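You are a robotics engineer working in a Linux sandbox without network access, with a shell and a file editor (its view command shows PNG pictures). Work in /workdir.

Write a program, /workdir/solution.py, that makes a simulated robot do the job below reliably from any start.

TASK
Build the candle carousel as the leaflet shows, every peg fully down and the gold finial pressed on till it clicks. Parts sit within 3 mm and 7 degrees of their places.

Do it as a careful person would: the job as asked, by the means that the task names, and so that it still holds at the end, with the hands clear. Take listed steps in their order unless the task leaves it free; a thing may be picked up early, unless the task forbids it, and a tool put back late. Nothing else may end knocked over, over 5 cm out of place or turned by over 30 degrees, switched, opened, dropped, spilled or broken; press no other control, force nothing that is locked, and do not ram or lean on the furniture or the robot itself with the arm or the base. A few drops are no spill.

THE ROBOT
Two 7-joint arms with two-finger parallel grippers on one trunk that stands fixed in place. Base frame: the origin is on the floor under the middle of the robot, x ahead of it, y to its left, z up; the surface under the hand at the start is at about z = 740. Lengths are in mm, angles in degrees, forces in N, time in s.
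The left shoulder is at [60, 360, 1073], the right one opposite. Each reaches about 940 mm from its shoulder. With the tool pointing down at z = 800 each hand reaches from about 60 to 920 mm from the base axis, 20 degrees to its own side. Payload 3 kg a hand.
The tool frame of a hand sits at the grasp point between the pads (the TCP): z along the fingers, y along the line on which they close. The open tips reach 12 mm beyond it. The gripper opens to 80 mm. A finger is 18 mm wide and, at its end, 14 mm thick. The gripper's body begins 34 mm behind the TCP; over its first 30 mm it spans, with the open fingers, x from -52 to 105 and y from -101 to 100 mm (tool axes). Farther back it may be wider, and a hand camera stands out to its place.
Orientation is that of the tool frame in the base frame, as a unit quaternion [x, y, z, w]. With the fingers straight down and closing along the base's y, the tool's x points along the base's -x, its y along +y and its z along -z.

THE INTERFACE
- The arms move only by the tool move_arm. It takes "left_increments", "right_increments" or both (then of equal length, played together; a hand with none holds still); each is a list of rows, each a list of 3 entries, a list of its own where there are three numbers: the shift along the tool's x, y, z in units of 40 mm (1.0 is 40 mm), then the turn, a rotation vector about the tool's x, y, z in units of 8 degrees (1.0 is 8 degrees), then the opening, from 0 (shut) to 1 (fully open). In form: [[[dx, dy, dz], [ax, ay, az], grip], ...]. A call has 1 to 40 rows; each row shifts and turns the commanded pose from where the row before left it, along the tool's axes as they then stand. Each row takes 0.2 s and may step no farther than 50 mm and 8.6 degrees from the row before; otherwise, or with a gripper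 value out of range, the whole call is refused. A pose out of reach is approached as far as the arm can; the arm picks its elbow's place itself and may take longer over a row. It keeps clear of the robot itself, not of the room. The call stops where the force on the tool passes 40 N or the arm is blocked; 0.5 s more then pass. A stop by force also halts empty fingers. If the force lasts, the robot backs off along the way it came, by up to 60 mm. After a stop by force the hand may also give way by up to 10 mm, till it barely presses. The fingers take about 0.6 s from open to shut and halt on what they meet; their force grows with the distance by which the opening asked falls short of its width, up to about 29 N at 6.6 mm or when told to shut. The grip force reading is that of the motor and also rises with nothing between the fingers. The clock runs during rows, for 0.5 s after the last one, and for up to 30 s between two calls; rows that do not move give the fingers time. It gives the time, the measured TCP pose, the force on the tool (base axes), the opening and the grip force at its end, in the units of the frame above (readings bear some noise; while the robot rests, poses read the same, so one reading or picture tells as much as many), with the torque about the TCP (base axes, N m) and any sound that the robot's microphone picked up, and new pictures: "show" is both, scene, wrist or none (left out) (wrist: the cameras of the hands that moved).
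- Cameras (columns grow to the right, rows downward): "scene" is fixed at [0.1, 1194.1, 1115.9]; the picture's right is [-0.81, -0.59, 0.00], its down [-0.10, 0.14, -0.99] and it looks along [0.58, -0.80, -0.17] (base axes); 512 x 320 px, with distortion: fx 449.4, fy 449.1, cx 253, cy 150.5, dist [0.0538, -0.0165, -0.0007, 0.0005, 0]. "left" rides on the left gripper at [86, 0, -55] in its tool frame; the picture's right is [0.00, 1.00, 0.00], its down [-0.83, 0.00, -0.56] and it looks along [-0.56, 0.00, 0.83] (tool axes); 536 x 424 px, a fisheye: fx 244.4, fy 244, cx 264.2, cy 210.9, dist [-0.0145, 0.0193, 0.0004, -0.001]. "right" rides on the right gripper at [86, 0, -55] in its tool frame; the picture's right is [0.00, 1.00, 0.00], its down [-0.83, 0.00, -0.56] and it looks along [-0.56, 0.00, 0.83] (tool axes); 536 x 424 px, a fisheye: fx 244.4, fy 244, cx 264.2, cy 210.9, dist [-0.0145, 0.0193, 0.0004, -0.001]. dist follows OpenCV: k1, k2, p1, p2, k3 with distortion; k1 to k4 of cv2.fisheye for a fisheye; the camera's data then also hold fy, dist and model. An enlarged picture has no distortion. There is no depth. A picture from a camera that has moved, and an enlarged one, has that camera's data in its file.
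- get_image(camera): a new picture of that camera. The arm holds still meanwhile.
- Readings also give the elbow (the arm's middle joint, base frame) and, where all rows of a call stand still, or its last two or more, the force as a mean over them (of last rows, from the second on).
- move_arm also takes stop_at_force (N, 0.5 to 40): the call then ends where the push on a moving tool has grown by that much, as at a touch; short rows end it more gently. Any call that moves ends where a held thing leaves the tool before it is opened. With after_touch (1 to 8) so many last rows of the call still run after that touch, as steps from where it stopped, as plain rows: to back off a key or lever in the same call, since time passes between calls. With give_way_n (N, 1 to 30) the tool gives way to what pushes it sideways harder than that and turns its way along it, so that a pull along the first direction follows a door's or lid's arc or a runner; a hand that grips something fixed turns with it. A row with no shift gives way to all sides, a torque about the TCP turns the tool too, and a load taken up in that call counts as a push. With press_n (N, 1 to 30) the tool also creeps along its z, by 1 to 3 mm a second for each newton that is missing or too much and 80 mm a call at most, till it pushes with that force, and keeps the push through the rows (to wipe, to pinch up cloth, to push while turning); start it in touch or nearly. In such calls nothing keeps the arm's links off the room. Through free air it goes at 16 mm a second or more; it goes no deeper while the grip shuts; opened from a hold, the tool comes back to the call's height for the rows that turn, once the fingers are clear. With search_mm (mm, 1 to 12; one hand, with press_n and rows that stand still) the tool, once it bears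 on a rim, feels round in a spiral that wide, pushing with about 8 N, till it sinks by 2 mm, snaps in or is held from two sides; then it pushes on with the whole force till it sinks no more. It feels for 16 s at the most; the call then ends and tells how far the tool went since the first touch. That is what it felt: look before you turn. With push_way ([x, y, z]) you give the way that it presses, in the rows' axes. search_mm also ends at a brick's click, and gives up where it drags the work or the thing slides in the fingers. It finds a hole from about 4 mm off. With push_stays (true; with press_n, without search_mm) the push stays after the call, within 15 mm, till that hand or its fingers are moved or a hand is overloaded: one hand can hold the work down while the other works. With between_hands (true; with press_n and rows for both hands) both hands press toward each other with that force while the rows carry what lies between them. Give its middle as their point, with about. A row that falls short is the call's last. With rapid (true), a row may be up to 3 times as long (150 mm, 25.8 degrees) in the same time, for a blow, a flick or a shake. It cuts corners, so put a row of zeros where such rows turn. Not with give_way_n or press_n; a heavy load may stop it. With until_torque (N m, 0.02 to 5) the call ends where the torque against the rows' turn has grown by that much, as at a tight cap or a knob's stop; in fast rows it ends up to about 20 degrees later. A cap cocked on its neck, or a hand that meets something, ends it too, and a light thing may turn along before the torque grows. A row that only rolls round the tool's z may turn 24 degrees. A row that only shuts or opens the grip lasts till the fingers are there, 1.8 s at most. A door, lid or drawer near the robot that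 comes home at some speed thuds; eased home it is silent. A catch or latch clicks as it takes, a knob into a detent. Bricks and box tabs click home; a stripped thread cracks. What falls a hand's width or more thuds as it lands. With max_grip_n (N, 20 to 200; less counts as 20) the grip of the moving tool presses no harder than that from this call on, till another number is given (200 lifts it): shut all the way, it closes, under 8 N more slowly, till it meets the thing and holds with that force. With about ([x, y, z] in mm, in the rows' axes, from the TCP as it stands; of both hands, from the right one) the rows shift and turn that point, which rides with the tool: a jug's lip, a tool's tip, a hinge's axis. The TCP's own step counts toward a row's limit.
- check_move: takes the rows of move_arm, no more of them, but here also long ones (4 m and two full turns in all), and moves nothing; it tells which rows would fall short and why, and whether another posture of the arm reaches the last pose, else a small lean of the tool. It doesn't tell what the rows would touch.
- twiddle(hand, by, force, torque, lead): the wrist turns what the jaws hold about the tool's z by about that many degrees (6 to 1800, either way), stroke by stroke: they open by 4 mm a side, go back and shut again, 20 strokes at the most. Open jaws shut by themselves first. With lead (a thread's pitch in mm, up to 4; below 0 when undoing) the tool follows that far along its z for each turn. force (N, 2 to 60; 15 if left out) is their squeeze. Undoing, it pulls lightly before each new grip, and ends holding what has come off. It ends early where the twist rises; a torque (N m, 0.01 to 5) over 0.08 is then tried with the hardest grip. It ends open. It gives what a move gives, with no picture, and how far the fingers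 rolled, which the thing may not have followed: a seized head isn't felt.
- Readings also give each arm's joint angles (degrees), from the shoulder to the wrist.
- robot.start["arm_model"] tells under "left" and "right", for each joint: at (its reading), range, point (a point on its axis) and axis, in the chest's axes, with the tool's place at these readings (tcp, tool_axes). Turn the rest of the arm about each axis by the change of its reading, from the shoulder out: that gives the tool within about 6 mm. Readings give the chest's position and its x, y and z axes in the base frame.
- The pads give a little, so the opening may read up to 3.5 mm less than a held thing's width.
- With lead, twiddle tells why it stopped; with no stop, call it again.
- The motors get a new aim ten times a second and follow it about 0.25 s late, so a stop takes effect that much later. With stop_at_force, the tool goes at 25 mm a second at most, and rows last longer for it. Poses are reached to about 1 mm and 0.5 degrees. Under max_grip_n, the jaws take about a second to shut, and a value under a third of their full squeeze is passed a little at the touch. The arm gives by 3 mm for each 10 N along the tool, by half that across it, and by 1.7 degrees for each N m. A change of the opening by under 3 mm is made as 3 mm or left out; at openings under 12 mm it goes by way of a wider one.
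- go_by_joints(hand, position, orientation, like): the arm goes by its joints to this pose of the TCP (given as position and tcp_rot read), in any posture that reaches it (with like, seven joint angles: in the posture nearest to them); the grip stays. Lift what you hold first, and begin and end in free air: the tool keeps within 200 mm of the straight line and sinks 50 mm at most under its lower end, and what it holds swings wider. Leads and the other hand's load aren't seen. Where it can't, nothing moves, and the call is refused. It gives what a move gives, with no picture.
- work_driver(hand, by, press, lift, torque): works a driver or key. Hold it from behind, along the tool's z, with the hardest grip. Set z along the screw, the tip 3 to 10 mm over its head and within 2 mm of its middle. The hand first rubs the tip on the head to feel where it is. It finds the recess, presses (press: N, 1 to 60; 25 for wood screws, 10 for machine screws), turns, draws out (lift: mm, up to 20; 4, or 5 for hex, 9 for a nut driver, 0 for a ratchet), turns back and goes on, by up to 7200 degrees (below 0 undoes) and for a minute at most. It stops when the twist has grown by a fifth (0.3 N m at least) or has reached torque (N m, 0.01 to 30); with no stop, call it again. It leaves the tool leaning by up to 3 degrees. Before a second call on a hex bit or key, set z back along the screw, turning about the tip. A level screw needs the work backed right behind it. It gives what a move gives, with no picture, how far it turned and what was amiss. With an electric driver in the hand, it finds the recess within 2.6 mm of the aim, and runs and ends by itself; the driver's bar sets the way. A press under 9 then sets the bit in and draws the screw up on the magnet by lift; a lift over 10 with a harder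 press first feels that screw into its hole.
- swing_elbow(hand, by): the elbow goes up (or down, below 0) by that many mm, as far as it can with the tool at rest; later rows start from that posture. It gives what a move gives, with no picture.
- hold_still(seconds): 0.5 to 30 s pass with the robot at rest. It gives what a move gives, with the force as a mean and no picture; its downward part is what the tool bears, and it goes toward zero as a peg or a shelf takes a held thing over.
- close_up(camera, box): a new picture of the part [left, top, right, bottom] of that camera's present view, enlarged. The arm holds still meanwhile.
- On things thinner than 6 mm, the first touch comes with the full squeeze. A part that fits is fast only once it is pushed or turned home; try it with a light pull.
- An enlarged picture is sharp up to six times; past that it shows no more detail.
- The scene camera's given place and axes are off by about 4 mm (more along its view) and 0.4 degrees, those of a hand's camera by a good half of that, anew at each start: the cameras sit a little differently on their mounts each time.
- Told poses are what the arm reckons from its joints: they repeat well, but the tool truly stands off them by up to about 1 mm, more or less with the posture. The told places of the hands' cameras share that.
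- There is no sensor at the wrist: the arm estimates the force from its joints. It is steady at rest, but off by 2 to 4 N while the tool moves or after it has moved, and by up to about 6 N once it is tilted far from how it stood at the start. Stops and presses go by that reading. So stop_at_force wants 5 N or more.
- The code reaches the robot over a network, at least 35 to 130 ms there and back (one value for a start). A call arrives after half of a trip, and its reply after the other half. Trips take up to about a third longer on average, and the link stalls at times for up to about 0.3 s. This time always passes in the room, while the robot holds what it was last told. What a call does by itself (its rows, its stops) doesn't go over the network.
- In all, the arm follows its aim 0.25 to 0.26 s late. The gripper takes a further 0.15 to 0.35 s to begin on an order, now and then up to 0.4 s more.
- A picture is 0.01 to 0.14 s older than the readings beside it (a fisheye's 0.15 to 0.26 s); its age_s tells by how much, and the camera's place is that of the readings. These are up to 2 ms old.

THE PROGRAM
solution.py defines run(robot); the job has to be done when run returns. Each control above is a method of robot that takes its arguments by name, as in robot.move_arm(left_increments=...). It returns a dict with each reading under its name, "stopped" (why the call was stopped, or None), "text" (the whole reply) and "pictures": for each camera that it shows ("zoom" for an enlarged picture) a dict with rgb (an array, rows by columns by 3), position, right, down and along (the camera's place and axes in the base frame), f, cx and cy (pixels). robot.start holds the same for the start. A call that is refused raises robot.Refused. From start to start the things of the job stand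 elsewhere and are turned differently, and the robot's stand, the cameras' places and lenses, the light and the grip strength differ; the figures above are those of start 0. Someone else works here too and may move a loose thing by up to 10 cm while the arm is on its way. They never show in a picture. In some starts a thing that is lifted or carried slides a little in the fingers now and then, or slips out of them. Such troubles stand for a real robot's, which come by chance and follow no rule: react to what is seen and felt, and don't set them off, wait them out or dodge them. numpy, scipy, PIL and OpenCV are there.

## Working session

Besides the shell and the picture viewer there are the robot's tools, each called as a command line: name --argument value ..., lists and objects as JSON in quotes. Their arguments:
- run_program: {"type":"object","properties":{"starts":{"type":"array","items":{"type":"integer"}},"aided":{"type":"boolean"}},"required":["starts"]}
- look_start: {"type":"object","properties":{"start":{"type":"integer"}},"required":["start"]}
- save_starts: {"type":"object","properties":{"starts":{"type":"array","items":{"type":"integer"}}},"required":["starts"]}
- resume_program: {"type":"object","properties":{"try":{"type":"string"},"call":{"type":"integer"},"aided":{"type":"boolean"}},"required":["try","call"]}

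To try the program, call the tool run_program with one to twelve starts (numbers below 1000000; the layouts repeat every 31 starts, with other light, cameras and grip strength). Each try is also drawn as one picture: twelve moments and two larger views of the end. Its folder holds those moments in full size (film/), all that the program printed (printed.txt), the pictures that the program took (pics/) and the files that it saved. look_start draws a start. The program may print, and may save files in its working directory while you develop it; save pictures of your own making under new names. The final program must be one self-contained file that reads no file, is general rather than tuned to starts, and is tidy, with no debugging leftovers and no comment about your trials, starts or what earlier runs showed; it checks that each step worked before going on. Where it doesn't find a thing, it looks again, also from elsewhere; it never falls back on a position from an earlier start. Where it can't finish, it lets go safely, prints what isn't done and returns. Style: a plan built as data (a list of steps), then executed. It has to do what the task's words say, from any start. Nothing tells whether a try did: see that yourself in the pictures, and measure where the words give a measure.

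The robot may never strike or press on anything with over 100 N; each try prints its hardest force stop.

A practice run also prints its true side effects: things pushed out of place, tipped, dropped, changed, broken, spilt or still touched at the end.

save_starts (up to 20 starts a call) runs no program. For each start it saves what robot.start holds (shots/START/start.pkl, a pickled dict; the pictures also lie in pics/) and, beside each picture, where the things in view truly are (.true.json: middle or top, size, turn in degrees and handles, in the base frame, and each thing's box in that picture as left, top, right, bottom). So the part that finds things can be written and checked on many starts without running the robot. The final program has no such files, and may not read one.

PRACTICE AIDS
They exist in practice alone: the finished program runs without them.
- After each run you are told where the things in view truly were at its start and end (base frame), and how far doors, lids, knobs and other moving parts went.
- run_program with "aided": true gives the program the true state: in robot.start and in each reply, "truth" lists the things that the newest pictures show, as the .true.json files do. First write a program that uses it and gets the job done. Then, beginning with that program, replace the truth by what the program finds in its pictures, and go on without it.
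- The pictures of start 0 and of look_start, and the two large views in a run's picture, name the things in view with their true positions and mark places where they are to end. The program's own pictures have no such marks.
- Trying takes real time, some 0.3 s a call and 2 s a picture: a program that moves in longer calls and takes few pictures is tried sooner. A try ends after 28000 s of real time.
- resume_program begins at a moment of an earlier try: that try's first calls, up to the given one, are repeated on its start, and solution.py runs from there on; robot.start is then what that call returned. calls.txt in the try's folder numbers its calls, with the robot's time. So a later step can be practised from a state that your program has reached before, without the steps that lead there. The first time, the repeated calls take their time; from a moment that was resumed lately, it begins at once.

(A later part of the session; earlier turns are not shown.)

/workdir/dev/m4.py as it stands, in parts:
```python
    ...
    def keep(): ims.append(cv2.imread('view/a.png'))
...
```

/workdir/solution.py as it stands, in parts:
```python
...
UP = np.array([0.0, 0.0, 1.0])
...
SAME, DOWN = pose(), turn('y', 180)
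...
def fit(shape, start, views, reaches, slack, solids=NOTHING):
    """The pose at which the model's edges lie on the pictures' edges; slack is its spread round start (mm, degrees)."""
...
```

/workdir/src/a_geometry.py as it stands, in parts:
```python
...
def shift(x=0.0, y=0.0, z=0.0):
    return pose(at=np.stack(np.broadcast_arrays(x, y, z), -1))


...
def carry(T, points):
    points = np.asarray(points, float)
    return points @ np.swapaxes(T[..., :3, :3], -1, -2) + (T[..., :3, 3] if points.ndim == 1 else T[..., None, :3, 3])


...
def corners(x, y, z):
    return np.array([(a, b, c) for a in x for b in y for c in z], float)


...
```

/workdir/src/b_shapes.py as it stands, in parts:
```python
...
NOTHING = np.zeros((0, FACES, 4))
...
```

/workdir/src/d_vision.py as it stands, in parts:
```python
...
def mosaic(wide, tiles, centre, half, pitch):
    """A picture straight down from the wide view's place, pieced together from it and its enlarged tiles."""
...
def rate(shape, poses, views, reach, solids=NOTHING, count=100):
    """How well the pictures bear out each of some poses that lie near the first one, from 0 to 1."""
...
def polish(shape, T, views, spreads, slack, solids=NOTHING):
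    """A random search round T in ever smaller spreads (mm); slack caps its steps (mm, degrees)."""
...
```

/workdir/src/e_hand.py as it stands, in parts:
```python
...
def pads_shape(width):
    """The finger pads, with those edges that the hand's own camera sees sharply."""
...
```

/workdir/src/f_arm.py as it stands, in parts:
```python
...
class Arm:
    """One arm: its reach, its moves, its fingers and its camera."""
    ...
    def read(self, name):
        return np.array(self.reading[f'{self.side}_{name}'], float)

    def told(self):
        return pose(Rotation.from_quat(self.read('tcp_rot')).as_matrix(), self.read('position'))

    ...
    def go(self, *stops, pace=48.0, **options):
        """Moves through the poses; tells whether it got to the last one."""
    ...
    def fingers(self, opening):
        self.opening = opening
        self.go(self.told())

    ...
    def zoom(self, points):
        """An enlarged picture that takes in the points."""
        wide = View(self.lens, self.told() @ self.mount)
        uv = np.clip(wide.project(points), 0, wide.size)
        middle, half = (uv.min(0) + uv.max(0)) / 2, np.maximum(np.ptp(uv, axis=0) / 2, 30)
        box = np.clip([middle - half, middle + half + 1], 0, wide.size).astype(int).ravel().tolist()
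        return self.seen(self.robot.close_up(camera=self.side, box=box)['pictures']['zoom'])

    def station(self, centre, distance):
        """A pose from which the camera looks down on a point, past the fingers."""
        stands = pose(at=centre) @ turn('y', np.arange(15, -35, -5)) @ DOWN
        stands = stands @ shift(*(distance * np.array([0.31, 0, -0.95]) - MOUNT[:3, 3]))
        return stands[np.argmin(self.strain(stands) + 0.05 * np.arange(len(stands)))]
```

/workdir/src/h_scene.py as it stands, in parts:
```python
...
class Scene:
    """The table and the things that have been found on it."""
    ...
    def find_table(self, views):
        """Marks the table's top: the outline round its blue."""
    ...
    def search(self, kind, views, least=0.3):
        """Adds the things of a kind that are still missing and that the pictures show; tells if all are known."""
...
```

```bash
cd /workdir; cat src/e_hand.py src/f_arm.py src/g_kinds.py src/h_scene.py
```

```text
# ---------------------------------------------------------------- the hand

def pads_shape(width):
    """The finger pads, with those edges that the hand's own camera sees sharply."""
    shape = Shape(0.5)
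    for side in (-1, 1):
        shape.box(0, side * (width / 2 + 4.5), 8.5, 3.5, -4.6, 9.1, BLACK)
    shape.edges = shape.edges[:0]
    for ends in (((-9, 1, -5.1), (-9, 8, -5.1)), ((9, 1, 9.65), (9, 8.5, 9.65)),
                 ((9, 9.28, -4.6), (9, 9.28, 9.1)), ((-8.5, 8.24, -5.1), (8, 8.24, -5.1))):
        for side in (-1, 1):
            shape.wire(*[(x, side * (width / 2 + y), z) for x, y, z in ends])
    return shape


@cache
def hand_shape(width):
    """The hand and wrist in the tool frame, with the fingers that far apart."""
    shape, w = Shape(3), width / 2
    for side in (-1, 1):
        shape.block(corners((-9, 9), (side * w, side * (w + 14.5)), (-7, 12)), BLACK)
        shape.block(np.vstack([corners((-9, 9), (side * (w + 8), side * (w + 15)), (-3,)),
                               corners((-10.5, 10.5), (side * (w + 14), side * (w + 26)), (-20, -35))]), WHITE)
    shape.step = 5
    shape.block(np.vstack([corners((-20, 20), (-101, 101), (-34,)), corners((-28, 28), (-101, 101), (-105,))]), WHITE)
    shape.box(-40, 0, 12, 17, -82, -41, BLACK).box(0, 0, 30, 88, -145, -105, WHITE)
    shape.block(prism(ring(57, 12), -270, -105), WHITE)
    return shape


@cache
def hand_points(width):
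    """Points all over the hand and its camera."""
    stalk = np.vstack([corners((25,), (-14, 14), (-105, -80)), corners((80, 108), (-15, 15), (-80, -45))])
    shapes = hand_shape(width), Shape(4).block(stalk, BLACK)
    points = np.vstack([rows[:, :3] for shape in shapes for rows in (shape.edges, shape.skin)])
    tips = corners((-9, 0, 9), [side * (width / 2 + y) for side in (-1, 1) for y in (0, 7, 14.5)], (12,))
    grain = np.where(points[:, 2:] > -30, 3, np.where(points[:, 2:] > -110, 7, 20))
    return np.vstack([tips, points[np.unique(np.hstack([points // grain, grain]), axis=0, return_index=True)[1]]])


# ---------------------------------------------------------------- the arms

UPPER_ARM, FOREARM, WRIST_OFFSET, HAND_LENGTH = 326.6, 392.8, 88, 207


class Trouble(Exception):
    """A step did not go as it should."""


def across(v, axis):
    return v - axis * np.sum(v * axis, -1, keepdims=True)


class Arm:
    """One arm: its reach, its moves, its fingers and its camera."""

    def __init__(self, robot, side):
        self.robot, self.side, self.reading = robot, side, robot.start
        self.sign = 1 if side == 'left' else -1
        chest = pose(np.transpose(robot.start['chest axes']), robot.start['chest position'])
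        self.shoulder = carry(chest, robot.start['arm_model'][side]['point'][0])
        self.lens, self.mount, self.opening = robot.start['pictures'][side], MOUNT, self.width()

    def read(self, name):
        return np.array(self.reading[f'{self.side}_{name}'], float)

    def told(self):
        return pose(Rotation.from_quat(self.read('tcp_rot')).as_matrix(), self.read('position'))

    def width(self):
        return float(self.read('width'))

    def posture(self, T):
        """With the elbow up: the wrist's distance from the shoulder, its bend, and the winding of the last joint."""
        z = T[..., :3, 2]
        back = T[..., :3, 3] - HAND_LENGTH * z
        forearm = self.shoulder - back
        for _ in range(3):
            inward = self.shoulder - back - WRIST_OFFSET * unit(across(forearm, z))
            span = norm(inward, axis=-1, keepdims=True)
            rise = np.arccos(np.clip((FOREARM ** 2 + span ** 2 - UPPER_ARM ** 2) / (2 * FOREARM * span), -1, 1)) + 0.2
            forearm = np.cos(rise) * unit(inward) + np.sin(rise) * unit(across(UP, unit(inward)))
        x, y = np.sum(forearm * T[..., :3, 0], -1), np.sum(forearm * T[..., :3, 1], -1)
        return span[..., 0], angle(-forearm, z), wrap(np.degrees(np.arctan2(y, x)) + 45 * self.sign) - 45 * self.sign

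    def strain(self, T):
        """How near the poses are to the arm's limits; infinite beyond them."""
        span, bend, winding = self.posture(T)
        nearness = np.stack([(span - 660) / 55, (400 - span) / 110, (50 - bend) / 40, (bend - 115) / 35,
                             (np.abs(winding + 45 * self.sign) - 100) / 58])
        return np.where(nearness.max(0) < 1, np.sum(np.maximum(nearness, 0) ** 2, 0), np.inf)

    def split(self, T):
        """A pose as position, lean and a yaw that is counted the way the last joint winds."""
        lean, out = swing(-UP, T[:3, 2]), T[:3, 3] - self.shoulder
        near = np.degrees(np.arctan2(out[1], out[0])) + self.posture(T)[2]
        return np.array([*T[:3, 3], *lean, near + wrap(heading(spin(-lean) @ T @ DOWN) - near)])

    def line(self, start, end, pace=48.0):
        """Poses from start to end, a row's length apart."""
        a, b = self.split(start), self.split(end)
        if angle(start[:3, 0], end[:3, 0]) < 20:
            b[6] = a[6] + wrap(b[6] - a[6])
        count = int(np.ceil(max(norm((b - a)[:3]) / pace, norm((b - a)[3:]) / min(pace, 7.5), 1)))
        v = a + (b - a) * np.linspace(0, 1, count + 1)[1:, None]
        return pose(at=v[:, :3]) @ spin(v[:, 3:6]) @ turn('z', v[:, 6]) @ DOWN

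    def path(self, stops, pace=48.0):
        return np.concatenate([self.line(a, b, pace) for a, b in zip([self.told(), *stops], stops)])

    def rows(self, start, path):
        steps = inv(np.concatenate([[start], path[:-1]])) @ path
        grip = float(np.clip(self.opening / 80, 0, 1))
        rows = [[(step[:3, 3] / 40).tolist(), (rotation_of(step) / 8).tolist(), grip] for step in steps]
        return {f'{self.side}_increments': rows}

    def reaches(self, *stops):
        path = self.path(stops)
        rows = self.rows(self.told(), path[::-1 - (len(path) - 1) // 40][::-1])
        return self.robot.check_move(**rows)['every row is in reach']

    def go(self, *stops, pace=48.0, **options):
        """Moves through the poses; tells whether it got to the last one."""
        start, path = self.told(), self.path(stops, pace)
        for first in range(0, len(path), 40):
            part = path[first:first + 40]
            self.reading = self.robot.move_arm(**self.rows(start, part), **options)
            miss, start = inv(part[-1]) @ self.told(), part[-1]
            if self.reading['stopped'] or norm(miss[:3, 3]) > 5 or norm(rotation_of(miss)) > 4:
                return False
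        return True

    def fingers(self, opening):
        self.opening = opening
        self.go(self.told())

    def seen(self, picture):
        tool = camera_pose(picture) @ inv(MOUNT)
        return View(picture, tool @ self.mount, place_planes(tool, hand_shape(round(self.width())).solids), tool)

    def view(self):
        return self.seen(self.robot.get_image(camera=self.side)['pictures'][self.side])

    def zoom(self, points):
        """An enlarged picture that takes in the points."""
        wide = View(self.lens, self.told() @ self.mount)
        uv = np.clip(wide.project(points), 0, wide.size)
        middle, half = (uv.min(0) + uv.max(0)) / 2, np.maximum(np.ptp(uv, axis=0) / 2, 30)
        box = np.clip([middle - half, middle + half + 1], 0, wide.size).astype(int).ravel().tolist()
        return self.seen(self.robot.close_up(camera=self.side, box=box)['pictures']['zoom'])

    def station(self, centre, distance):
        """A pose from which the camera looks down on a point, past the fingers."""
        stands = pose(at=centre) @ turn('y', np.arange(15, -35, -5)) @ DOWN
        stands = stands @ shift(*(distance * np.array([0.31, 0, -0.95]) - MOUNT[:3, 3]))
        return stands[np.argmin(self.strain(stands) + 0.05 * np.arange(len(stands)))]


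# ---------------------------------------------------------------- the kinds of things

FREE, FLAT = (6, 6, 6, 20, 20, 20), (6, 6, 1, 0.2, 0.2, 10)


@dataclass(eq=False)
class Kind:
    """What all things of one sort share."""
    name: str
    shape: Shape
    count: int
    fold: int            # it looks the same after 1 / fold of a turn; 0 for a round thing
    key: tuple           # a point in it and that point's ink, to tell where to search
    rests: np.ndarray    # the ways it comes to rest
    pitch: float = 3.0   # the search's step
    slack: tuple = FREE
    yaws: float = 360    # the range of headings that is searched

    @cached_property
    def points(self):
        return np.vstack([self.shape.skin[:, :3], self.shape.edges[:, :3]])

    @cached_property
    def radius(self):
        return norm(self.points - self.shape.middle, axis=1).max()

    @cached_property
    def resting(self):
        """Its poses on a surface at height 0, with the key point over the origin."""
        poses = []
        for rest in self.rests:
            points, key = carry(rest, self.points), carry(rest, self.key[:3])
            span = self.yaws if abs(rest[2, 2]) < 0.999 or self.fold == 1 else 360 / self.fold if self.fold else 1
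            step = np.degrees(1.7 * self.pitch / norm((points - key)[:, :2], axis=1).max())
            yaws = turn('z', np.arange(-span / 2, span / 2, step))
            poses.append(yaws @ shift(-key[0], -key[1], -points[:, 2].min()) @ rest)
        return np.concatenate(poses)


def tipped(*degrees, axis='y'):
    return turn(axis, np.array(degrees, float))


LEAFLET = Kind('leaflet', leaflet_shape(), 1, 1, (30, 0, 55, WHITE), tipped(0), 12, FLAT, 50)
LEFT_TRAY = Kind('left tray', left_tray_shape(), 1, 1, (-30, 20, 8, WOOD), tipped(0), 12, FLAT)
RIGHT_TRAY = Kind('right tray', right_tray_shape(), 1, 1, (0, -20, 8, WOOD), tipped(0), 12, FLAT)
PLINTH = Kind('plinth', plinth_shape(), 1, 3, (0, 0, 20, WOOD), tipped(0), 6, FLAT)
TURNTABLE = Kind('turntable', turntable_shape(), 1, 3, (0, 0, 25, GREEN), tipped(0, 18, 110), 6)
SNOWMAN = Kind('snowman', snowman_shape(), 3, 0, (0, 0, 22, WHITE), tipped(0, 68, 94))
PILLAR = Kind('pillar', pillar_shape(), 3, 0, (0, 0, 52, RED), tipped(0, 90))
CANDLE = Kind('candle', candle_shape(), 3, 0, (0, 0, 35, WHITE), tipped(0, 90))
CANOPY = Kind('canopy', canopy_shape(), 1, 3, (0, 0, 8, WOOD), tipped(0), 5)
HUB = Kind('hub', hub_shape(), 1, 6, (0, 0, 12, RED), tipped(0, 14, 90, 162), 4)
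FINIAL = Kind('finial', finial_shape(), 1, 0, (0, 0, 24, GOLD), tipped(0, 84))
VANE = Kind('vane', vane_shape(), 6, 1, (50, 0, 5, WOOD), tipped(-31, -80, 80, -125, 125, 149, axis='x'), 4.5)
FITTINGS = LEAFLET, LEFT_TRAY, RIGHT_TRAY, PLINTH
PARTS = TURNTABLE, HUB, PILLAR, CANOPY, FINIAL, SNOWMAN, CANDLE, VANE

# Where the trays hold parts.
HOLDERS = {TURNTABLE: (LEFT_TRAY, product(shift(85, 66, 9), round_about(12)[:4])),
           PILLAR: (LEFT_TRAY, shift([-115, -60, -5], 90, 9)),
           CANOPY: (LEFT_TRAY, shift([5], -52, 16)),
           CANDLE: (RIGHT_TRAY, shift([-115, -60, -5], -60, 9)),
           VANE: (RIGHT_TRAY, shift(np.arange(-125, 126, 50), 110, 23.6) @ turn('z', -90) @ turn('y', 3))}


# ---------------------------------------------------------------- what is where

TABLE = 740.0
CORNER, CELLS = np.array([250, -900]), np.array([1000, 1800])


@dataclass(eq=False)
class Thing:
    kind: Kind
    T: np.ndarray
    state: str = 'loose'    # or 'held' or 'built'

    @property
    def middle(self):
        return carry(self.T, self.kind.shape.middle)

    @property
    def points(self):
        return carry(self.T, self.kind.points)


def cells(points):
    """The points' places in a map of the table, one cell to the millimetre."""
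    return tuple(np.moveaxis(np.clip(points[..., :2] - CORNER, 0, CELLS - 1).astype(int), -1, 0))


def disc(radius):
    return cv2.getStructuringElement(cv2.MORPH_ELLIPSE, (2 * int(radius) + 1,) * 2)


def relief(things):
    """The map of the height of whatever is uppermost."""
    heights = np.full(CELLS, TABLE, np.float32)
    for thing in things:
        points = thing.points
        np.maximum.at(heights, cells(points), points[:, 2])
    return cv2.morphologyEx(heights, cv2.MORPH_CLOSE, np.ones((5, 5), np.uint8))


def solids_of(things, near, within=120):
    close = [t for t in things if norm((t.middle - near)[:2]) < t.kind.radius + within]
    return np.concatenate([NOTHING] + [place_planes(t.T, t.kind.shape.solids) for t in close])


class Scene:
    """The table and the things that have been found on it."""

    def __init__(self):
        self.things, self.table = [], np.ones(CELLS, np.uint8)

    def all(self, *kinds, state=None):
        return [t for t in self.things if t.kind in kinds and state in (None, t.state)]

    def but(self, *things):
        return [t for t in self.things if t not in things and t.state != 'held']

    def find_table(self, views):
        """Marks the table's top: the outline round its blue."""
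        points = np.dstack([*(np.indices(CELLS // 2) * 2 + CORNER[:, None, None] + 1), np.full(CELLS // 2, TABLE)])
        blue = sum(view.look_up(view.paint, BLUE, points) * view.holds(view.project(points)) for view in views)
        blue = cv2.morphologyEx(np.uint8(blue > 0.6), cv2.MORPH_OPEN, disc(5))
        _, labels, stats, _ = cv2.connectedComponentsWithStats(blue)
        large = np.uint8((stats[labels, 4] > 0.2 * stats[1:, 4].max()) & (labels > 0))
        self.table = cv2.fillConvexPoly(self.table * 0, 2 * cv2.convexHull(cv2.findNonZero(large)), 1)

    def guesses(self, kind, views, things):
        """The resting poses of a kind that the pictures bear out best."""
        spots = np.mgrid[0:CELLS[0]:kind.pitch, 0:CELLS[1]:kind.pitch].reshape(2, -1).T + CORNER
        spots = spots[cv2.dilate(self.table, disc(15))[cells(spots)] > 0]
        floor = relief([t for t in things if t.kind in (LEFT_TRAY, RIGHT_TRAY, PLINTH) and kind not in FITTINGS])
        spots = np.column_stack([spots, floor[cells(spots)]])
        likely = np.zeros(len(spots), bool)
        for height in np.unique(carry(kind.resting, kind.key[:3])[:, 2].round()):
            keys = spots + height * UP
            for view in views:
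                keep = view.holds(view.project(keys)) & (view.look_up(view.paint, kind.key[3], keys) > 0.5) & ~likely
                for thing in things:
                    keep[keep] = ~hidden(keys[keep] + 6 * UP, view.eye, place_planes(thing.T, thing.kind.shape.solids))
                likely |= keep
        spots, found = spots[likely], []
        block = np.unique(spots[:, :2] // (30 * kind.pitch), axis=0, return_inverse=True)[1]
        for i in np.unique(block):
            group = spots[block == i]
            group = group[np.argsort(norm(group - group.mean(0), axis=1))]
            for rest in kind.resting:
                poses = pose(at=group) @ rest
                score = rate(kind.shape, poses, views, 0.6 * kind.pitch, count=60)
                found.append((score.max(), poses[score.argmax()]))
        return [T for _, T in sorted(found, key=lambda pair: -pair[0])]

    def refine(self, kind, T, views, others, spread):
        """The best pose near T, and how well the pictures bear it out."""
        solids = solids_of(others, carry(T, kind.shape.middle))
        T = polish(kind.shape, T, views, spread * 0.7 ** np.arange(int(np.log(spread / 0.7) / np.log(1 / 0.7)) + 1),
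                   kind.slack, solids)
        T = fit(kind.shape, T, views, (1.0, 0.6), np.array(kind.slack) / 3, solids)
        return rate(kind.shape, T[None], views, 0.8, solids, 300)[0], T

    def is_taken(self, kind, T):
        """Whether the pose runs into something that has been found."""
        others = [t for t in self.but() if (t.kind in FITTINGS) == (kind in FITTINGS)]
        solids, points = solids_of(others, carry(T, kind.shape.middle), kind.radius), carry(T, kind.shape.skin[::7, :3])
        return ((solids[..., :3] @ points.T + solids[..., 3:]).max(1) < 2).any(0).mean() > 0.3

    def accept(self, kind, poses, views, spread, least):
        rated = [self.refine(kind, T, views, self.but(), spread) for T in poses]
        for score, T in sorted(rated, key=lambda pair: -pair[0]):
            print('   ', kind.name, round(score, 2), T[:3, 3].round(), rotation_of(T).round()) if VERBOSE else 0
            if score > least and len(self.all(kind)) < kind.count and not self.is_taken(kind, T):
                self.things.append(Thing(kind, T))
                self.things[-1].score = score

    def search(self, kind, views, least=0.3):
        """Adds the things of a kind that are still missing and that the pictures show; tells if all are known."""
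        tray, holders = HOLDERS.get(kind, (None, ()))
        self.accept(kind, [t.T @ holder for t in self.all(tray) for holder in holders], views, 1.5, 0.5)
        missing = kind.count - len(self.all(kind))
        if missing:
            chosen, marks = [], kind.points[::len(kind.points) // 8] * ((1, 1, 1) if kind.fold else (0, 0, 1))
            for T in self.guesses(kind, views, self.but())[:400]:
                apart = [norm(carry(T, marks) - carry(other, marks), axis=1).mean() for other in chosen]
                if len(chosen) < 6 + 6 * missing and min(apart, default=99) > 2 * kind.pitch and not self.is_taken(kind, T):
                    chosen.append(T)
            self.accept(kind, chosen, views, kind.pitch, least)
        return len(self.all(kind)) == kind.count
VERBOSE=0
```

```bash
cd /workdir; cat dev/lib.py dev/data.py dev/t_find.py dev/e3.py dev/build.sh; head -c 3000 dev/lay.txt
```

```text
import glob,pickle,json,sys,time
for _f in sorted(glob.glob('/workdir/src/[a-y]_*.py')):
    exec(compile(open(_f).read(),_f,'exec'))
def draw(view,items,solids=None,scale=1.0,im=None):
    if im is None: im=cv2.resize(np.ascontiguousarray(view.picture['rgb'][...,::-1]),None,fx=scale,fy=scale,interpolation=cv2.INTER_CUBIC)
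    for shape,T in items:
        rows=shape.outline(carry(inv(T),view.eye)); P=carry(T,rows[:,:3])
        S=place_planes(T,shape.solids)
        if solids is not None: S=np.concatenate([S,solids])
        for u in view.project(P[view.visible(P,S)]):
            q=((u+.5)*scale-.5).round().astype(int); im[q[1],q[0]]=(0,255,0); im[min(q[1]+1,im.shape[0]-1),q[0]]=(255,0,255)
    return im
def grid(ims,cols,path='/workdir/view/a.png',flip=True,labels=None):
    H=max(i.shape[0] for i in ims);W=max(i.shape[1] for i in ims)
    M=np.zeros(((len(ims)+cols-1)//cols*H,cols*W,3),np.uint8)
    for k,i in enumerate(ims):
        i=np.ascontiguousarray(i[::-1,::-1] if flip else i)
        if labels: cv2.putText(i,str(labels[k]),(3,14),0,.45,(0,255,255),1)
        M[k//cols*H:k//cols*H+i.shape[0],k%cols*W:k%cols*W+i.shape[1]]=i
    cv2.imwrite(path,M)
np.set_printoptions(precision=2,suppress=True,linewidth=150)
exec(open('/workdir/dev/lib.py').read())
STARTS=[2,6,10,11,13,18,19,21,23,27,28,29]
def arm_of(s,side):
    class R: start=pickle.load(open(f'/workdir/shots/{s}/start.pkl','rb'))
    return Arm(R,side)
def scan_of(s): return pickle.load(open(f'/workdir/runs/011_start{s}/scan.pkl','rb'))
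def seen(a,pic,w):
    a.reading=dict(a.reading); a.reading[a.side+'_width']=w; return a.seen(pic)
def truth_of(s):
    out={}
    for c in ('scene','left','right'):
        for t in json.load(open(f'/workdir/shots/{s}/pics/000_{c}.true.json'))['things']: out[t['name'],tuple(t['centre'])]=t
    return list(out.values())
def sheets_of(s,mounts=None,pitch=.6):
    d=scan_of(s); out={}; A={k:arm_of(s,k) for k in ('left','right')}
    for k,a in A.items():
        if mounts: a.mount=mounts[s,k]
        out['over',k]=mosaic(seen(a,*d[k,'over']),[],np.array([700,a.sign*150,748.]),450,1.5)
    for n in ('left','right','plinth'):
        c,raw,tiles,w,k=d[n]; a=A[k]
        out[n]=mosaic(seen(a,raw,w),[seen(a,t,w) for t in tiles],c,250 if n!='plinth' else 150,pitch)
    return out
def bgr(v,g=.8): return (255*np.clip(v.rgb[...,::-1]/255,0,1)**g).astype(np.uint8)
SH={n:globals()[n+'_shape']() for n in 'plinth turntable snowman pillar candle canopy hub finial vane left_tray right_tray leaflet'.split()}
def true_poses(s):
    tr=truth_of(s); out=[]
    g=lambda n:[t for t in tr if t['name'].endswith(n)]
    t=g('plinth')[0]; out.append(('plinth',shift(*t['centre'][:2],740)@turn('z',t['yaw']+90)))
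    t=g('canopy')[0]; R=turn('z',t['yaw']+90); C=shift(*t['centre'][:2],756)@R@shift(-17); out.append(('canopy',C))
    out.append(('left_tray',C@shift(-5,52,-16)))
    for t in g('pillar'): out.append(('pillar',shift(*t['centre'])@shift(z=-52)))
    for n,h in (('snowman',30),('turntable',70),('hub',16.5)):
        for t in g(n):
            if t['tilt']==0: out.append((n,shift(*t['centre'])@turn('z',t['yaw']+(90 if n=='turntable' else 0))@shift(z=-h)))
    V=[shift(*t['centre'])@turn('z',t['yaw'])@turn('y',3)@shift(-50,0,-2) for t in g('vane') if t['tilt']<5]
    out+=[('vane',T) for T in V]
    return out
def draw2(v,things,scale=1.):
    im=cv2.resize(bgr(v),None,fx=scale,fy=scale,interpolation=cv2.INTER_AREA if scale<1 else cv2.INTER_CUBIC)
    for t in things:
        rows=edges_in(v,t.kind.shape,t.T,solids_of([o for o in things if o is not t],t.middle))
        for q in ((v.project(rows[:,:3])+.5)*scale-.5).round().astype(int): im[q[1],q[0]]=(0,255,0) if t.kind is not TURNTABLE else (255,0,255)
    return im
exec(open('dev/data.py').read())
import os
M=pickle.load(open('dev/mounts.pkl','rb'))
KN={k.name:k for k in FITTINGS+PARTS}
def load_scene(path):
    sc=Scene(); sc.table,l=pickle.load(open(path,'rb')); sc.things=[Thing(KN[n],T) for n,T in l]; return sc
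def save_scene(sc,path): pickle.dump((sc.table,[(t.kind.name,t.T) for t in sc.things]),open(path,'wb'))
def errors(s,sc):
    out=''
    for t in truth_of(s):
        n=t['name'].split()[-1]
        if n not in KN: continue
        c={'vane':(50,0,2),'snowman':(0,0,30),'turntable':(0,0,70),'hub':(0,0,16.5),'pillar':(0,0,52),'plinth':(0,0,16.5),'canopy':(17,0,4)}[n]
        e=[(norm(carry(x.T@S,c)-t['centre']),abs(angle(x.T[:3,2],UP)-t['tilt'])) for x in sc.all(KN[n]) for S in (round_about(3) if n=='canopy' else [SAME])]
        e=min(e,default=(99,99))
        if e[0]>3.5 or e[1]>7: out+=f' !{n}{t["centre"]} t{t["tilt"]} e={e[0]:.0f},{e[1]:.0f}'
    return out
if __name__=='__main__':
  ims=[]
  for s in map(int,sys.argv[2:]):
    sh=sheets_of(s,M); over=[sh['over','left'],sh['over','right']]; views=[sh['left'],sh['right'],sh['plinth']]
    f=f'/tmp/fit{s}.pkl'
    if not os.path.exists(f):
        sc=Scene(); sc.find_table(over)
        for k in FITTINGS: sc.search(k,over,.1)
        boards=sc.all(LEFT_TRAY,RIGHT_TRAY); sc.things=sc.but(*boards)
        for k in (LEFT_TRAY,RIGHT_TRAY): sc.accept(k,product([b.T for b in boards],round_about(2)),views,3,.2)
        print([round(float(x.score),2) for x in sc.things]); save_scene(sc,f)
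    sc=load_scene(f); line=f'{s}:'
    for k in PARTS:
        t=time.time(); sc.search(k,views,.1); line+=f' {k.name[:4]} {" ".join("%.2f"%x.score for x in sc.all(k))} ({time.time()-t:.0f}s)'
    print(line,errors(s,sc)); print('    rolls',[(round(np.degrees(np.arctan2(x.T[2,1],x.T[2,2]))),round(np.degrees(np.arcsin(x.T[2,0])))) for x in sc.all(VANE) if x.T[2,2]<.99]); save_scene(sc,f'/tmp/scene{s}.pkl')
    for v in views[:2]: ims.append(cv2.rotate(draw2(v,sc.things,.72),cv2.ROTATE_90_COUNTERCLOCKWISE)[50:550,50:550])
  grid(ims,4,sys.argv[1],flip=False)


def run(robot):
    import pickle
    A={s:Arm(robot,s) for s in ('left','right')}
    out={}
    lay=None
    for s,a in A.items():
        a.go(a.told()@shift(z=a.told()[2,3]-1100), a.station(np.array([600,a.sign*220,740.]),460))
    truth=robot.get_image(camera='scene')['truth']
    for s,a in A.items():
        r=robot.get_image(camera=s); truth+=r['truth']
        out[s,'over']=(r['pictures'][s],a.width())
    def mean(n,f=lambda t:True): return np.mean([t['centre'] for t in truth if n in t['name'] and f(t)],0)
    pl=mean('plinth'); can=mean('canopy'); 
    C={'left':can+[-22,52,0],'plinth':pl,'right':np.array([can[0]-22,pl[1]-300,0])}
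    for s,a in A.items():
        for w in (80,44,14):
            a.fingers(w); a.fingers(w)
            v=a.zoom(carry(a.told(),corners((-14,14),(-w/2-16,w/2+16),(-12,14)))); out[s,'pads',w]=(v.picture,a.width())
        a.fingers(80)
    park=lambda a:a.go(shift(380,a.sign*480,1080)@DOWN)
    for name,s in (('right','right'),('plinth','left'),('left','left')):
        a=A[s]; c=np.array([*C[name][:2],748.])
        if name=='plinth': park(A['right'])
        T=a.station(c,390); ok=a.reaches(T); print(name,ok,a.go(T),np.round(a.posture(T)),a.read('joint angles'),np.round(a.split(T)))
        a.fingers(80)
        h=150 if name=='plinth' else 250
        tiles=[a.zoom(c+corners((-15*i,h*i),(-15*j,h*j),(0,))).picture for i in (-1,1) for j in (-1,1)] if name!='plinth' else [a.zoom(c+corners((-h,h),(-h,h),(0,))).picture]
        out[name]=(c,a.view().picture,tiles,a.width(),s)
    pickle.dump(out,open('scan.pkl','wb'))
#!/bin/bash
# usage: build.sh [extra files]  -> solution.py
cd /workdir; cat src/[a-y]_*.py "$@" > solution.py; python3 -c "import ast;ast.parse(open('solution.py').read())" && wc -l solution.py
== start 0 [528.2, 239.8, 1013.3] [525.9, -153.1, 1023.4] [1.0000e-01 1.1941e+03 1.1159e+03]
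   canopy [142, 127, 8] (767,348,760 y-90 t0)
   hub [55, 55, 33] (878,-264,764 y133 t0)
   pillar [17, 17, 104] (630,490,801 y-90 t0) (685,490,801 y-90 t0) (740,490,801 y-90 t0)
   plinth [190, 190, 33] (740,99,756 y-93 t0)
   snowman [23, 23, 60] (610,325,778 y141 t0) (587,283,770 y3 t0) (886,341,778 y-94 t0)
   turntable [89, 89, 140] (892,527,818 y158 t0)
   vane [110, 33, 28] (609,-180,763 y-82 t3) (658,-173,763 y-82 t3) (708,-166,763 y-82 t3) (742,-350,751 y-23 t23) (807,-152,763 y-82 t3) (857,-145,763 y-82 t3)
== start 1 [490.6, 223.5, 1007.7] [365.2, -648.7, 1011.6] [-239.4 1946.1 1723.6]
   canopy [142, 127, 8] (772,217,760 y-92 t0)
   hub [55, 55, 33] (824,-396,764 y34 t0)
   pillar [17, 17, 104] (640,364,801 y-92 t0) (695,362,801 y-92 t0) (750,360,801 y-92 t0)
   plinth [190, 190, 33] (683,-17,756 y162 t0)
   snowman [23, 23, 60] (885,437,770 y137 t0) (583,293,753 y-87 t101) (700,471,751 y170 t94)
   turntable [89, 89, 140] (839,332,819 y-92 t0)
   vane [110, 33, 28] (580,-220,746 y-110 t33) (668,-252,763 y-92 t3) (718,-254,763 y-92 t3) (768,-256,763 y-92 t3) (818,-258,763 y-92 t3) (868,-259,763 y-92 t3)
== start 2 [518.3, 295.0, 986.4] [535.5, -178.6, 1085.0] [ 580.5 1067.1 1083.3]
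   canopy [142, 127, 8] (767,398,760 y-90 t0)
   hub [55, 55, 33] (859,-253,764 y-114 t0)
   pillar [17, 17, 104] (630,540,801 y-90 t0) (685,540,801 y-90 t0) (740,540,801 y-90 t0)
   plinth [190, 190, 33] (761,140,756 y-179 t0)
   snowman [23, 23, 60] (588,552,770 y-170 t0) (704,402,762 y-100 t76) (628,327,778 y151 t0)
   turntable [89, 89, 140] (920,492,807 y-88 t18)
   vane [110, 33, 28] (594,-74,763 y-91 t3) (644,-75,763 y-91 t3) (644,-249,758 y-22 t80) (717,-33,750 y-97 t25) (794,-77,763 y-91 t3) (844,-78,763 y-91 t3)
== start 3 [513.5, 346.9, 1025.9] [562.5, -137.7, 1028.0] [ 160.7 -607.4 1079. ]
   canopy [142, 127, 8] (767,398,760 y-90 t0)
   hub [55, 55, 33] (828,-250,764 y20 t0)
   pillar [17, 17, 104] (630,540,801 y-90 t0) (685,540,801 y-90 t0) (740,540,801 y-90 t0)
   plinth [190, 190, 33] (764,139,756 y-85 t0)
   snowman [23, 23, 60] (589,441,770 y3 t0) (585,572,770 y-47 t0) (863,344,778 y-64 t0)
   turntable [89, 89, 140] (821,549,818 y-113 t0)
   vane [110, 33, 28] (620,-99,763 y-90 t3) (670,-99,763 y-90 t3) (720,-99,763 y-90 t3) (770,-99,763 y-90 t3) (820,-99,763 y-90 t3) (870,-99,763 y-90 t3)
== start 4 [646.4, 243.5, 1040.3] [495.6, -169.5, 1083.2] [ 345.4 -782.9 1163.6]
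   canopy [142, 127, 8] (767,298,760 y-90 t0)
   hub [55, 55, 33] (847,-327,764 y158 t0)
   pillar [17, 17, 104] (630,440,801 y-90 t0) (685,440,801 y-90 t0) (740,440,801 y-90 t0)
   plinth [190, 190, 33] (724,52,756 y-81 t0)
   snowman [23, 23, 60] (588,245,770 y23 t0) (884,154,751 y0 t94) (693,282,759 y90 t94)
   turntable [89, 89, 140] (903,371,810 y-109 t0)
   vane [110, 33, 28] (586,-156,754 y-110 t27) (661,-156,763 y-98 t4) (711,-163,763 y-98 t3) (760,-171,763 y-98 t3) (810,-17
```

View /workdir/view/a.png

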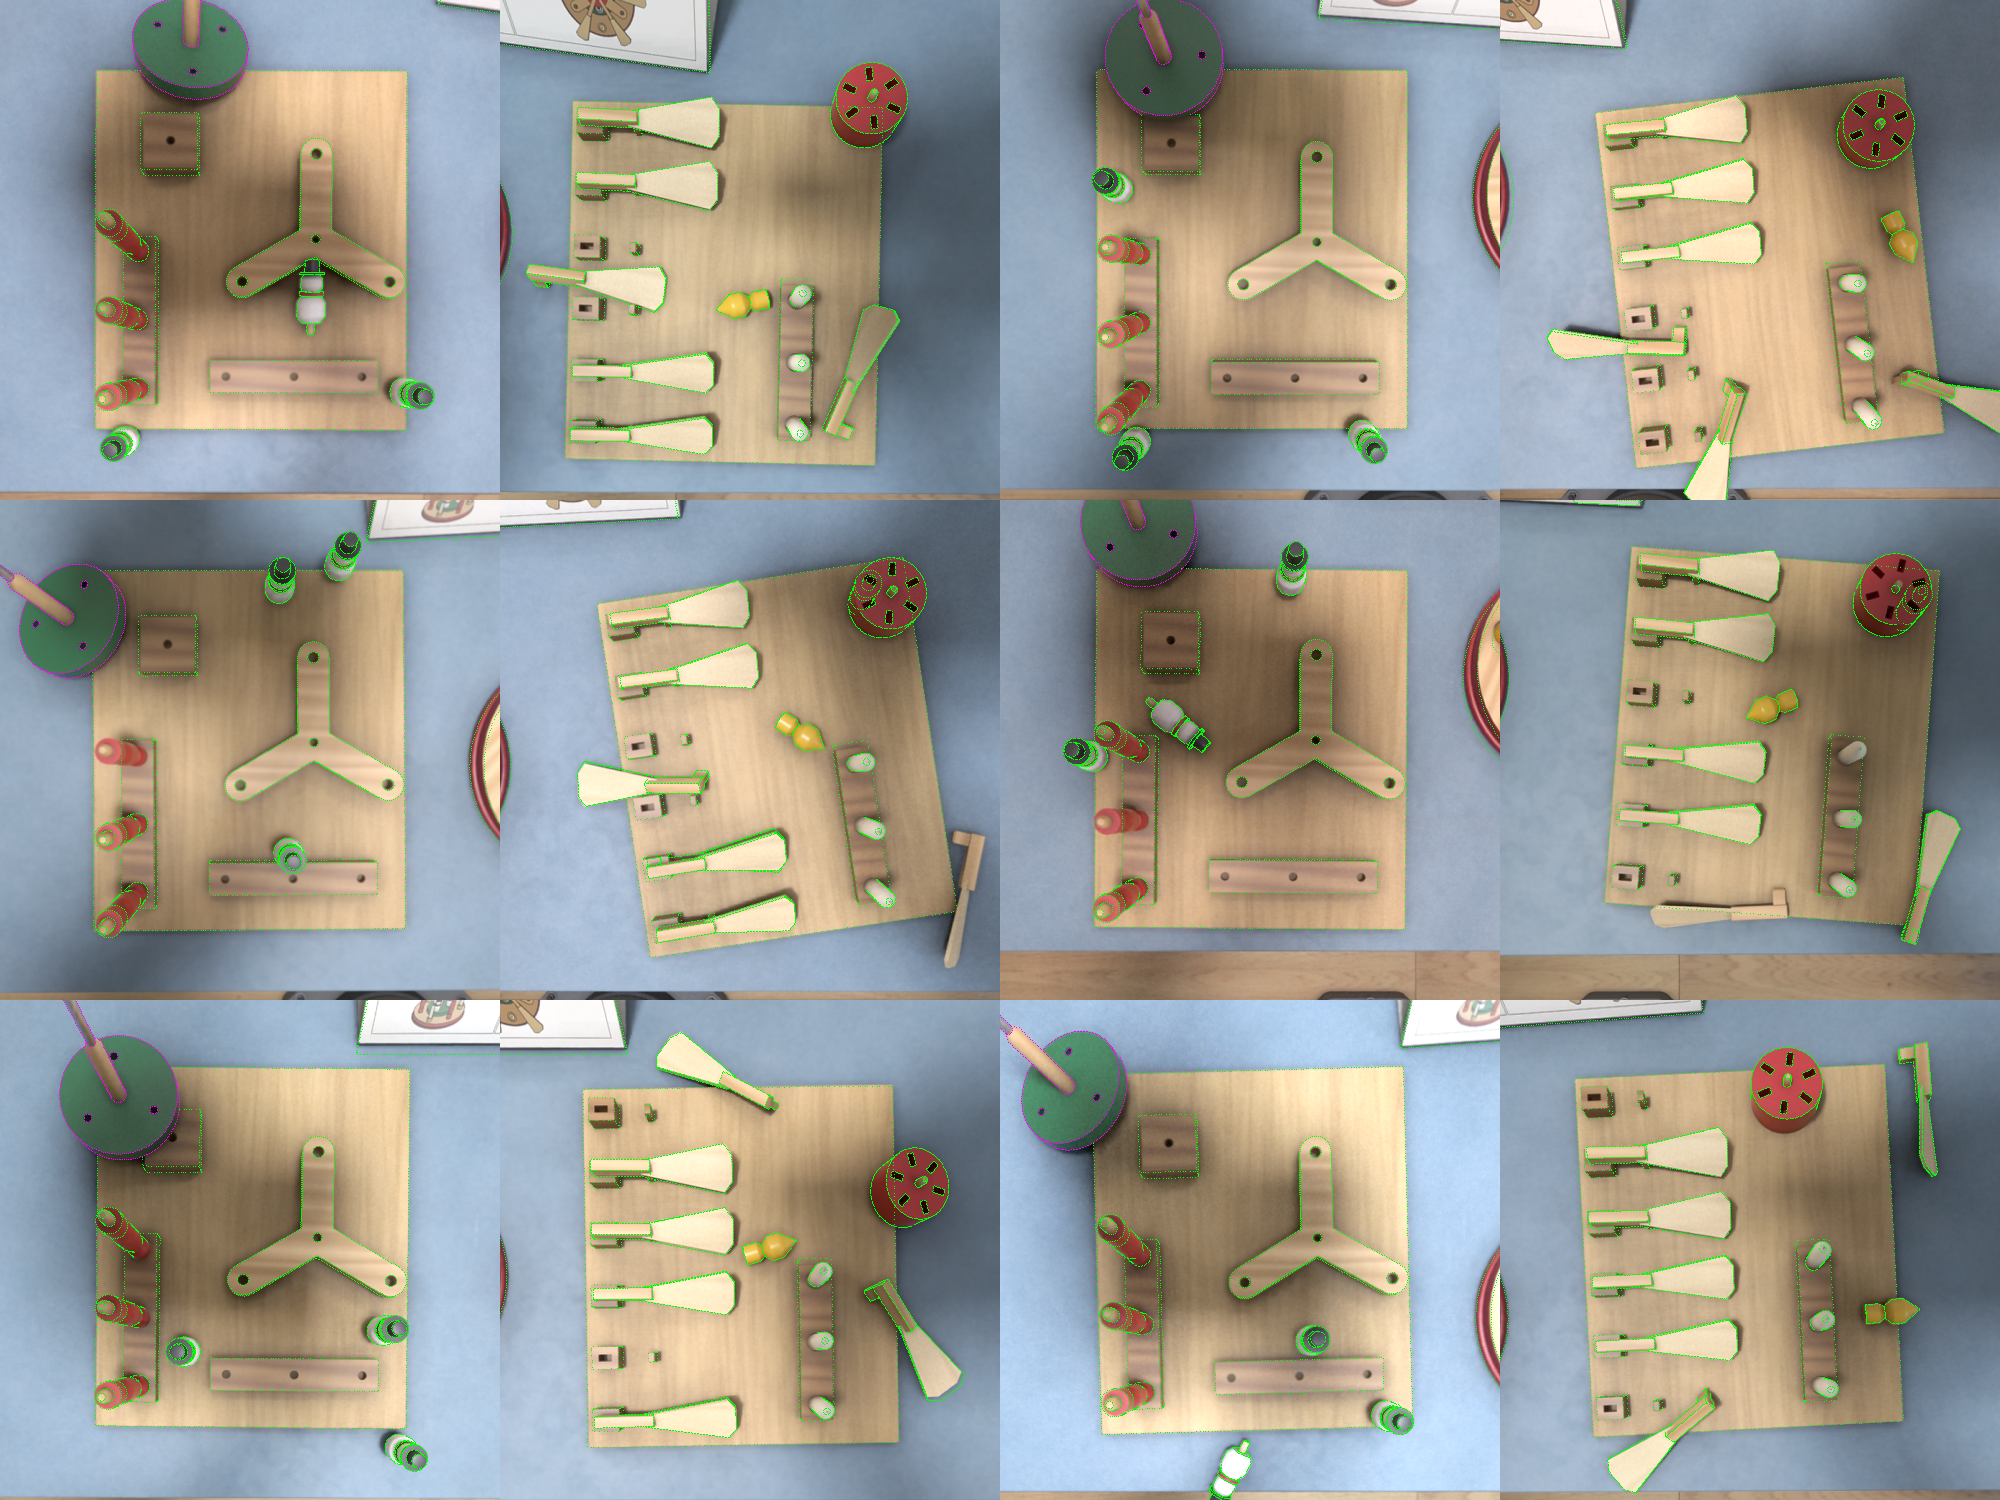

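```bash
cd /workdir
python3 - <<'E'
import re
s=open('src/f_arm.py').read()
s+='''
    def calibrate(self):
        """Finds how the camera truly sits, from the finger pads in its picture; tells if it could."""
        self.fingers(44)
        width = self.width()
        pads, view = pads_shape(width), self.zoom(carry(self.told(), corners((-14, 14), (-38, 38), (-12, 14))))
        view.hand = NOTHING
        T = polish(pads, view.tool, [view], (4, 3, 2, 1, 0.5), (4, 4, 4, 0.01, 0.01, 0.01))
        T = fit(pads, T, [view], (0.6, 0.4, 0.2, 0.15, 0.15), (4, 4, 4, 0.1, 0.1, 0.15))
        self.fingers(80)
        self.score = rate(pads, T[None], [view], 0.25)[0]
        if self.score < 0.6:
            return False
        self.mount = inv(T) @ view.T
        return True

    def sheet(self, centre, half):
        """A sharp picture of the square of table round a point."""
        quarters = [corners((-15 * i, half * i), (-15 * j, half * j), (0,)) for i in (-1, 1) for j in (-1, 1)]
        tiles = quarters if half > 150 else [np.vstack(quarters)]
        return mosaic(self.view(), [self.zoom(centre + tile) for tile in tiles], centre, half, 0.6)
'''
open('src/f_arm.py','w').write(s)
E
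cat > dev/e4.py <<'E'


def run(robot):
    import pickle
    A=[Arm(robot,s) for s in ('left','right')]
    out={}; keep=lambda v:(dict(v.picture,rgb=np.uint8(np.clip(v.picture['rgb']+.5,0,255))),v.T,v.hand)
    over=[]
    for a in A:
        T=a.told().copy(); T[2,3]=max(T[2,3],1080)
        ok=a.go(T,a.station(np.array([700,a.sign*250,740.]),460)); print(ok,a.calibrate(),round(a.score,2),end=' ')
        over.append(mosaic(a.view(),[],np.array([700,a.sign*150,748.]),450,1.5))
    out['over']=[keep(v) for v in over]
    sc=Scene(); sc.find_table(over)
    for k in FITTINGS: sc.search(k,over,.1)
    boards=sorted(sc.all(LEFT_TRAY,RIGHT_TRAY),key=lambda t:-t.T[1,3])
    park=lambda a:a.go(shift(380,a.sign*480,1080)@DOWN)
    out['sheets']=[]
    park(A[1])
    for a,b in zip(A,boards):
        c=b.T[:3,3]+8*UP
        for dy in (100,-100):
            print(a.go(a.station(c+(0,dy*a.sign,0),390)),end=' '); out['sheets'].append(keep(a.sheet(c,250)))
        c=sc.all(PLINTH)[0].T[:3,3]+8*UP
        print(a.go(a.station(c+(0,100*a.sign,0),390)),end=' '); out['sheets'].append(keep(a.sheet(c,150)))
        park(a)
    pickle.dump(out,open('scan.pkl','wb'))
E
dev/build.sh dev/e4.py; df -h /workdir | tail -1; grep "==" dev/lay.txt | awk '{print $6,$9}' | tr '\n' ' '
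```

```text
937 solution.py
/dev/vda        252G  2.2G   80G   3% /
1013.3] 1023.4] 1007.7] 1011.6] 986.4] 1085.0] 1025.9] 1028.0] 1040.3] 1083.2] 990.9] 1034.2] 1036.3] 1055.7] 1040.5] 1012.6] 1030.8] 1004.2] 1081.1] 1091.5] 982.5] 984.3] 986.3] 982.1] 1008.6] 1076.0] 1088.5] 1024.0] 1083.5] 1008.6] 1039.5] 1001.8] 1034.4] 985.1] 1031.6] 1091.4] 1091.6] 1022.5] 993.4] 1037.3] 1036.1] 1020.1] 1054.6] 1028.3] 1061.2] 1007.0] 1068.0] 1002.2] 1020.7] 1080.7] 1050.2] 1031.5] 1039.8] 993.3] 1087.7] 1056.1] 1073.5] 983.9] 1018.9] 1016.7] 996.0] 1051.3] 
```

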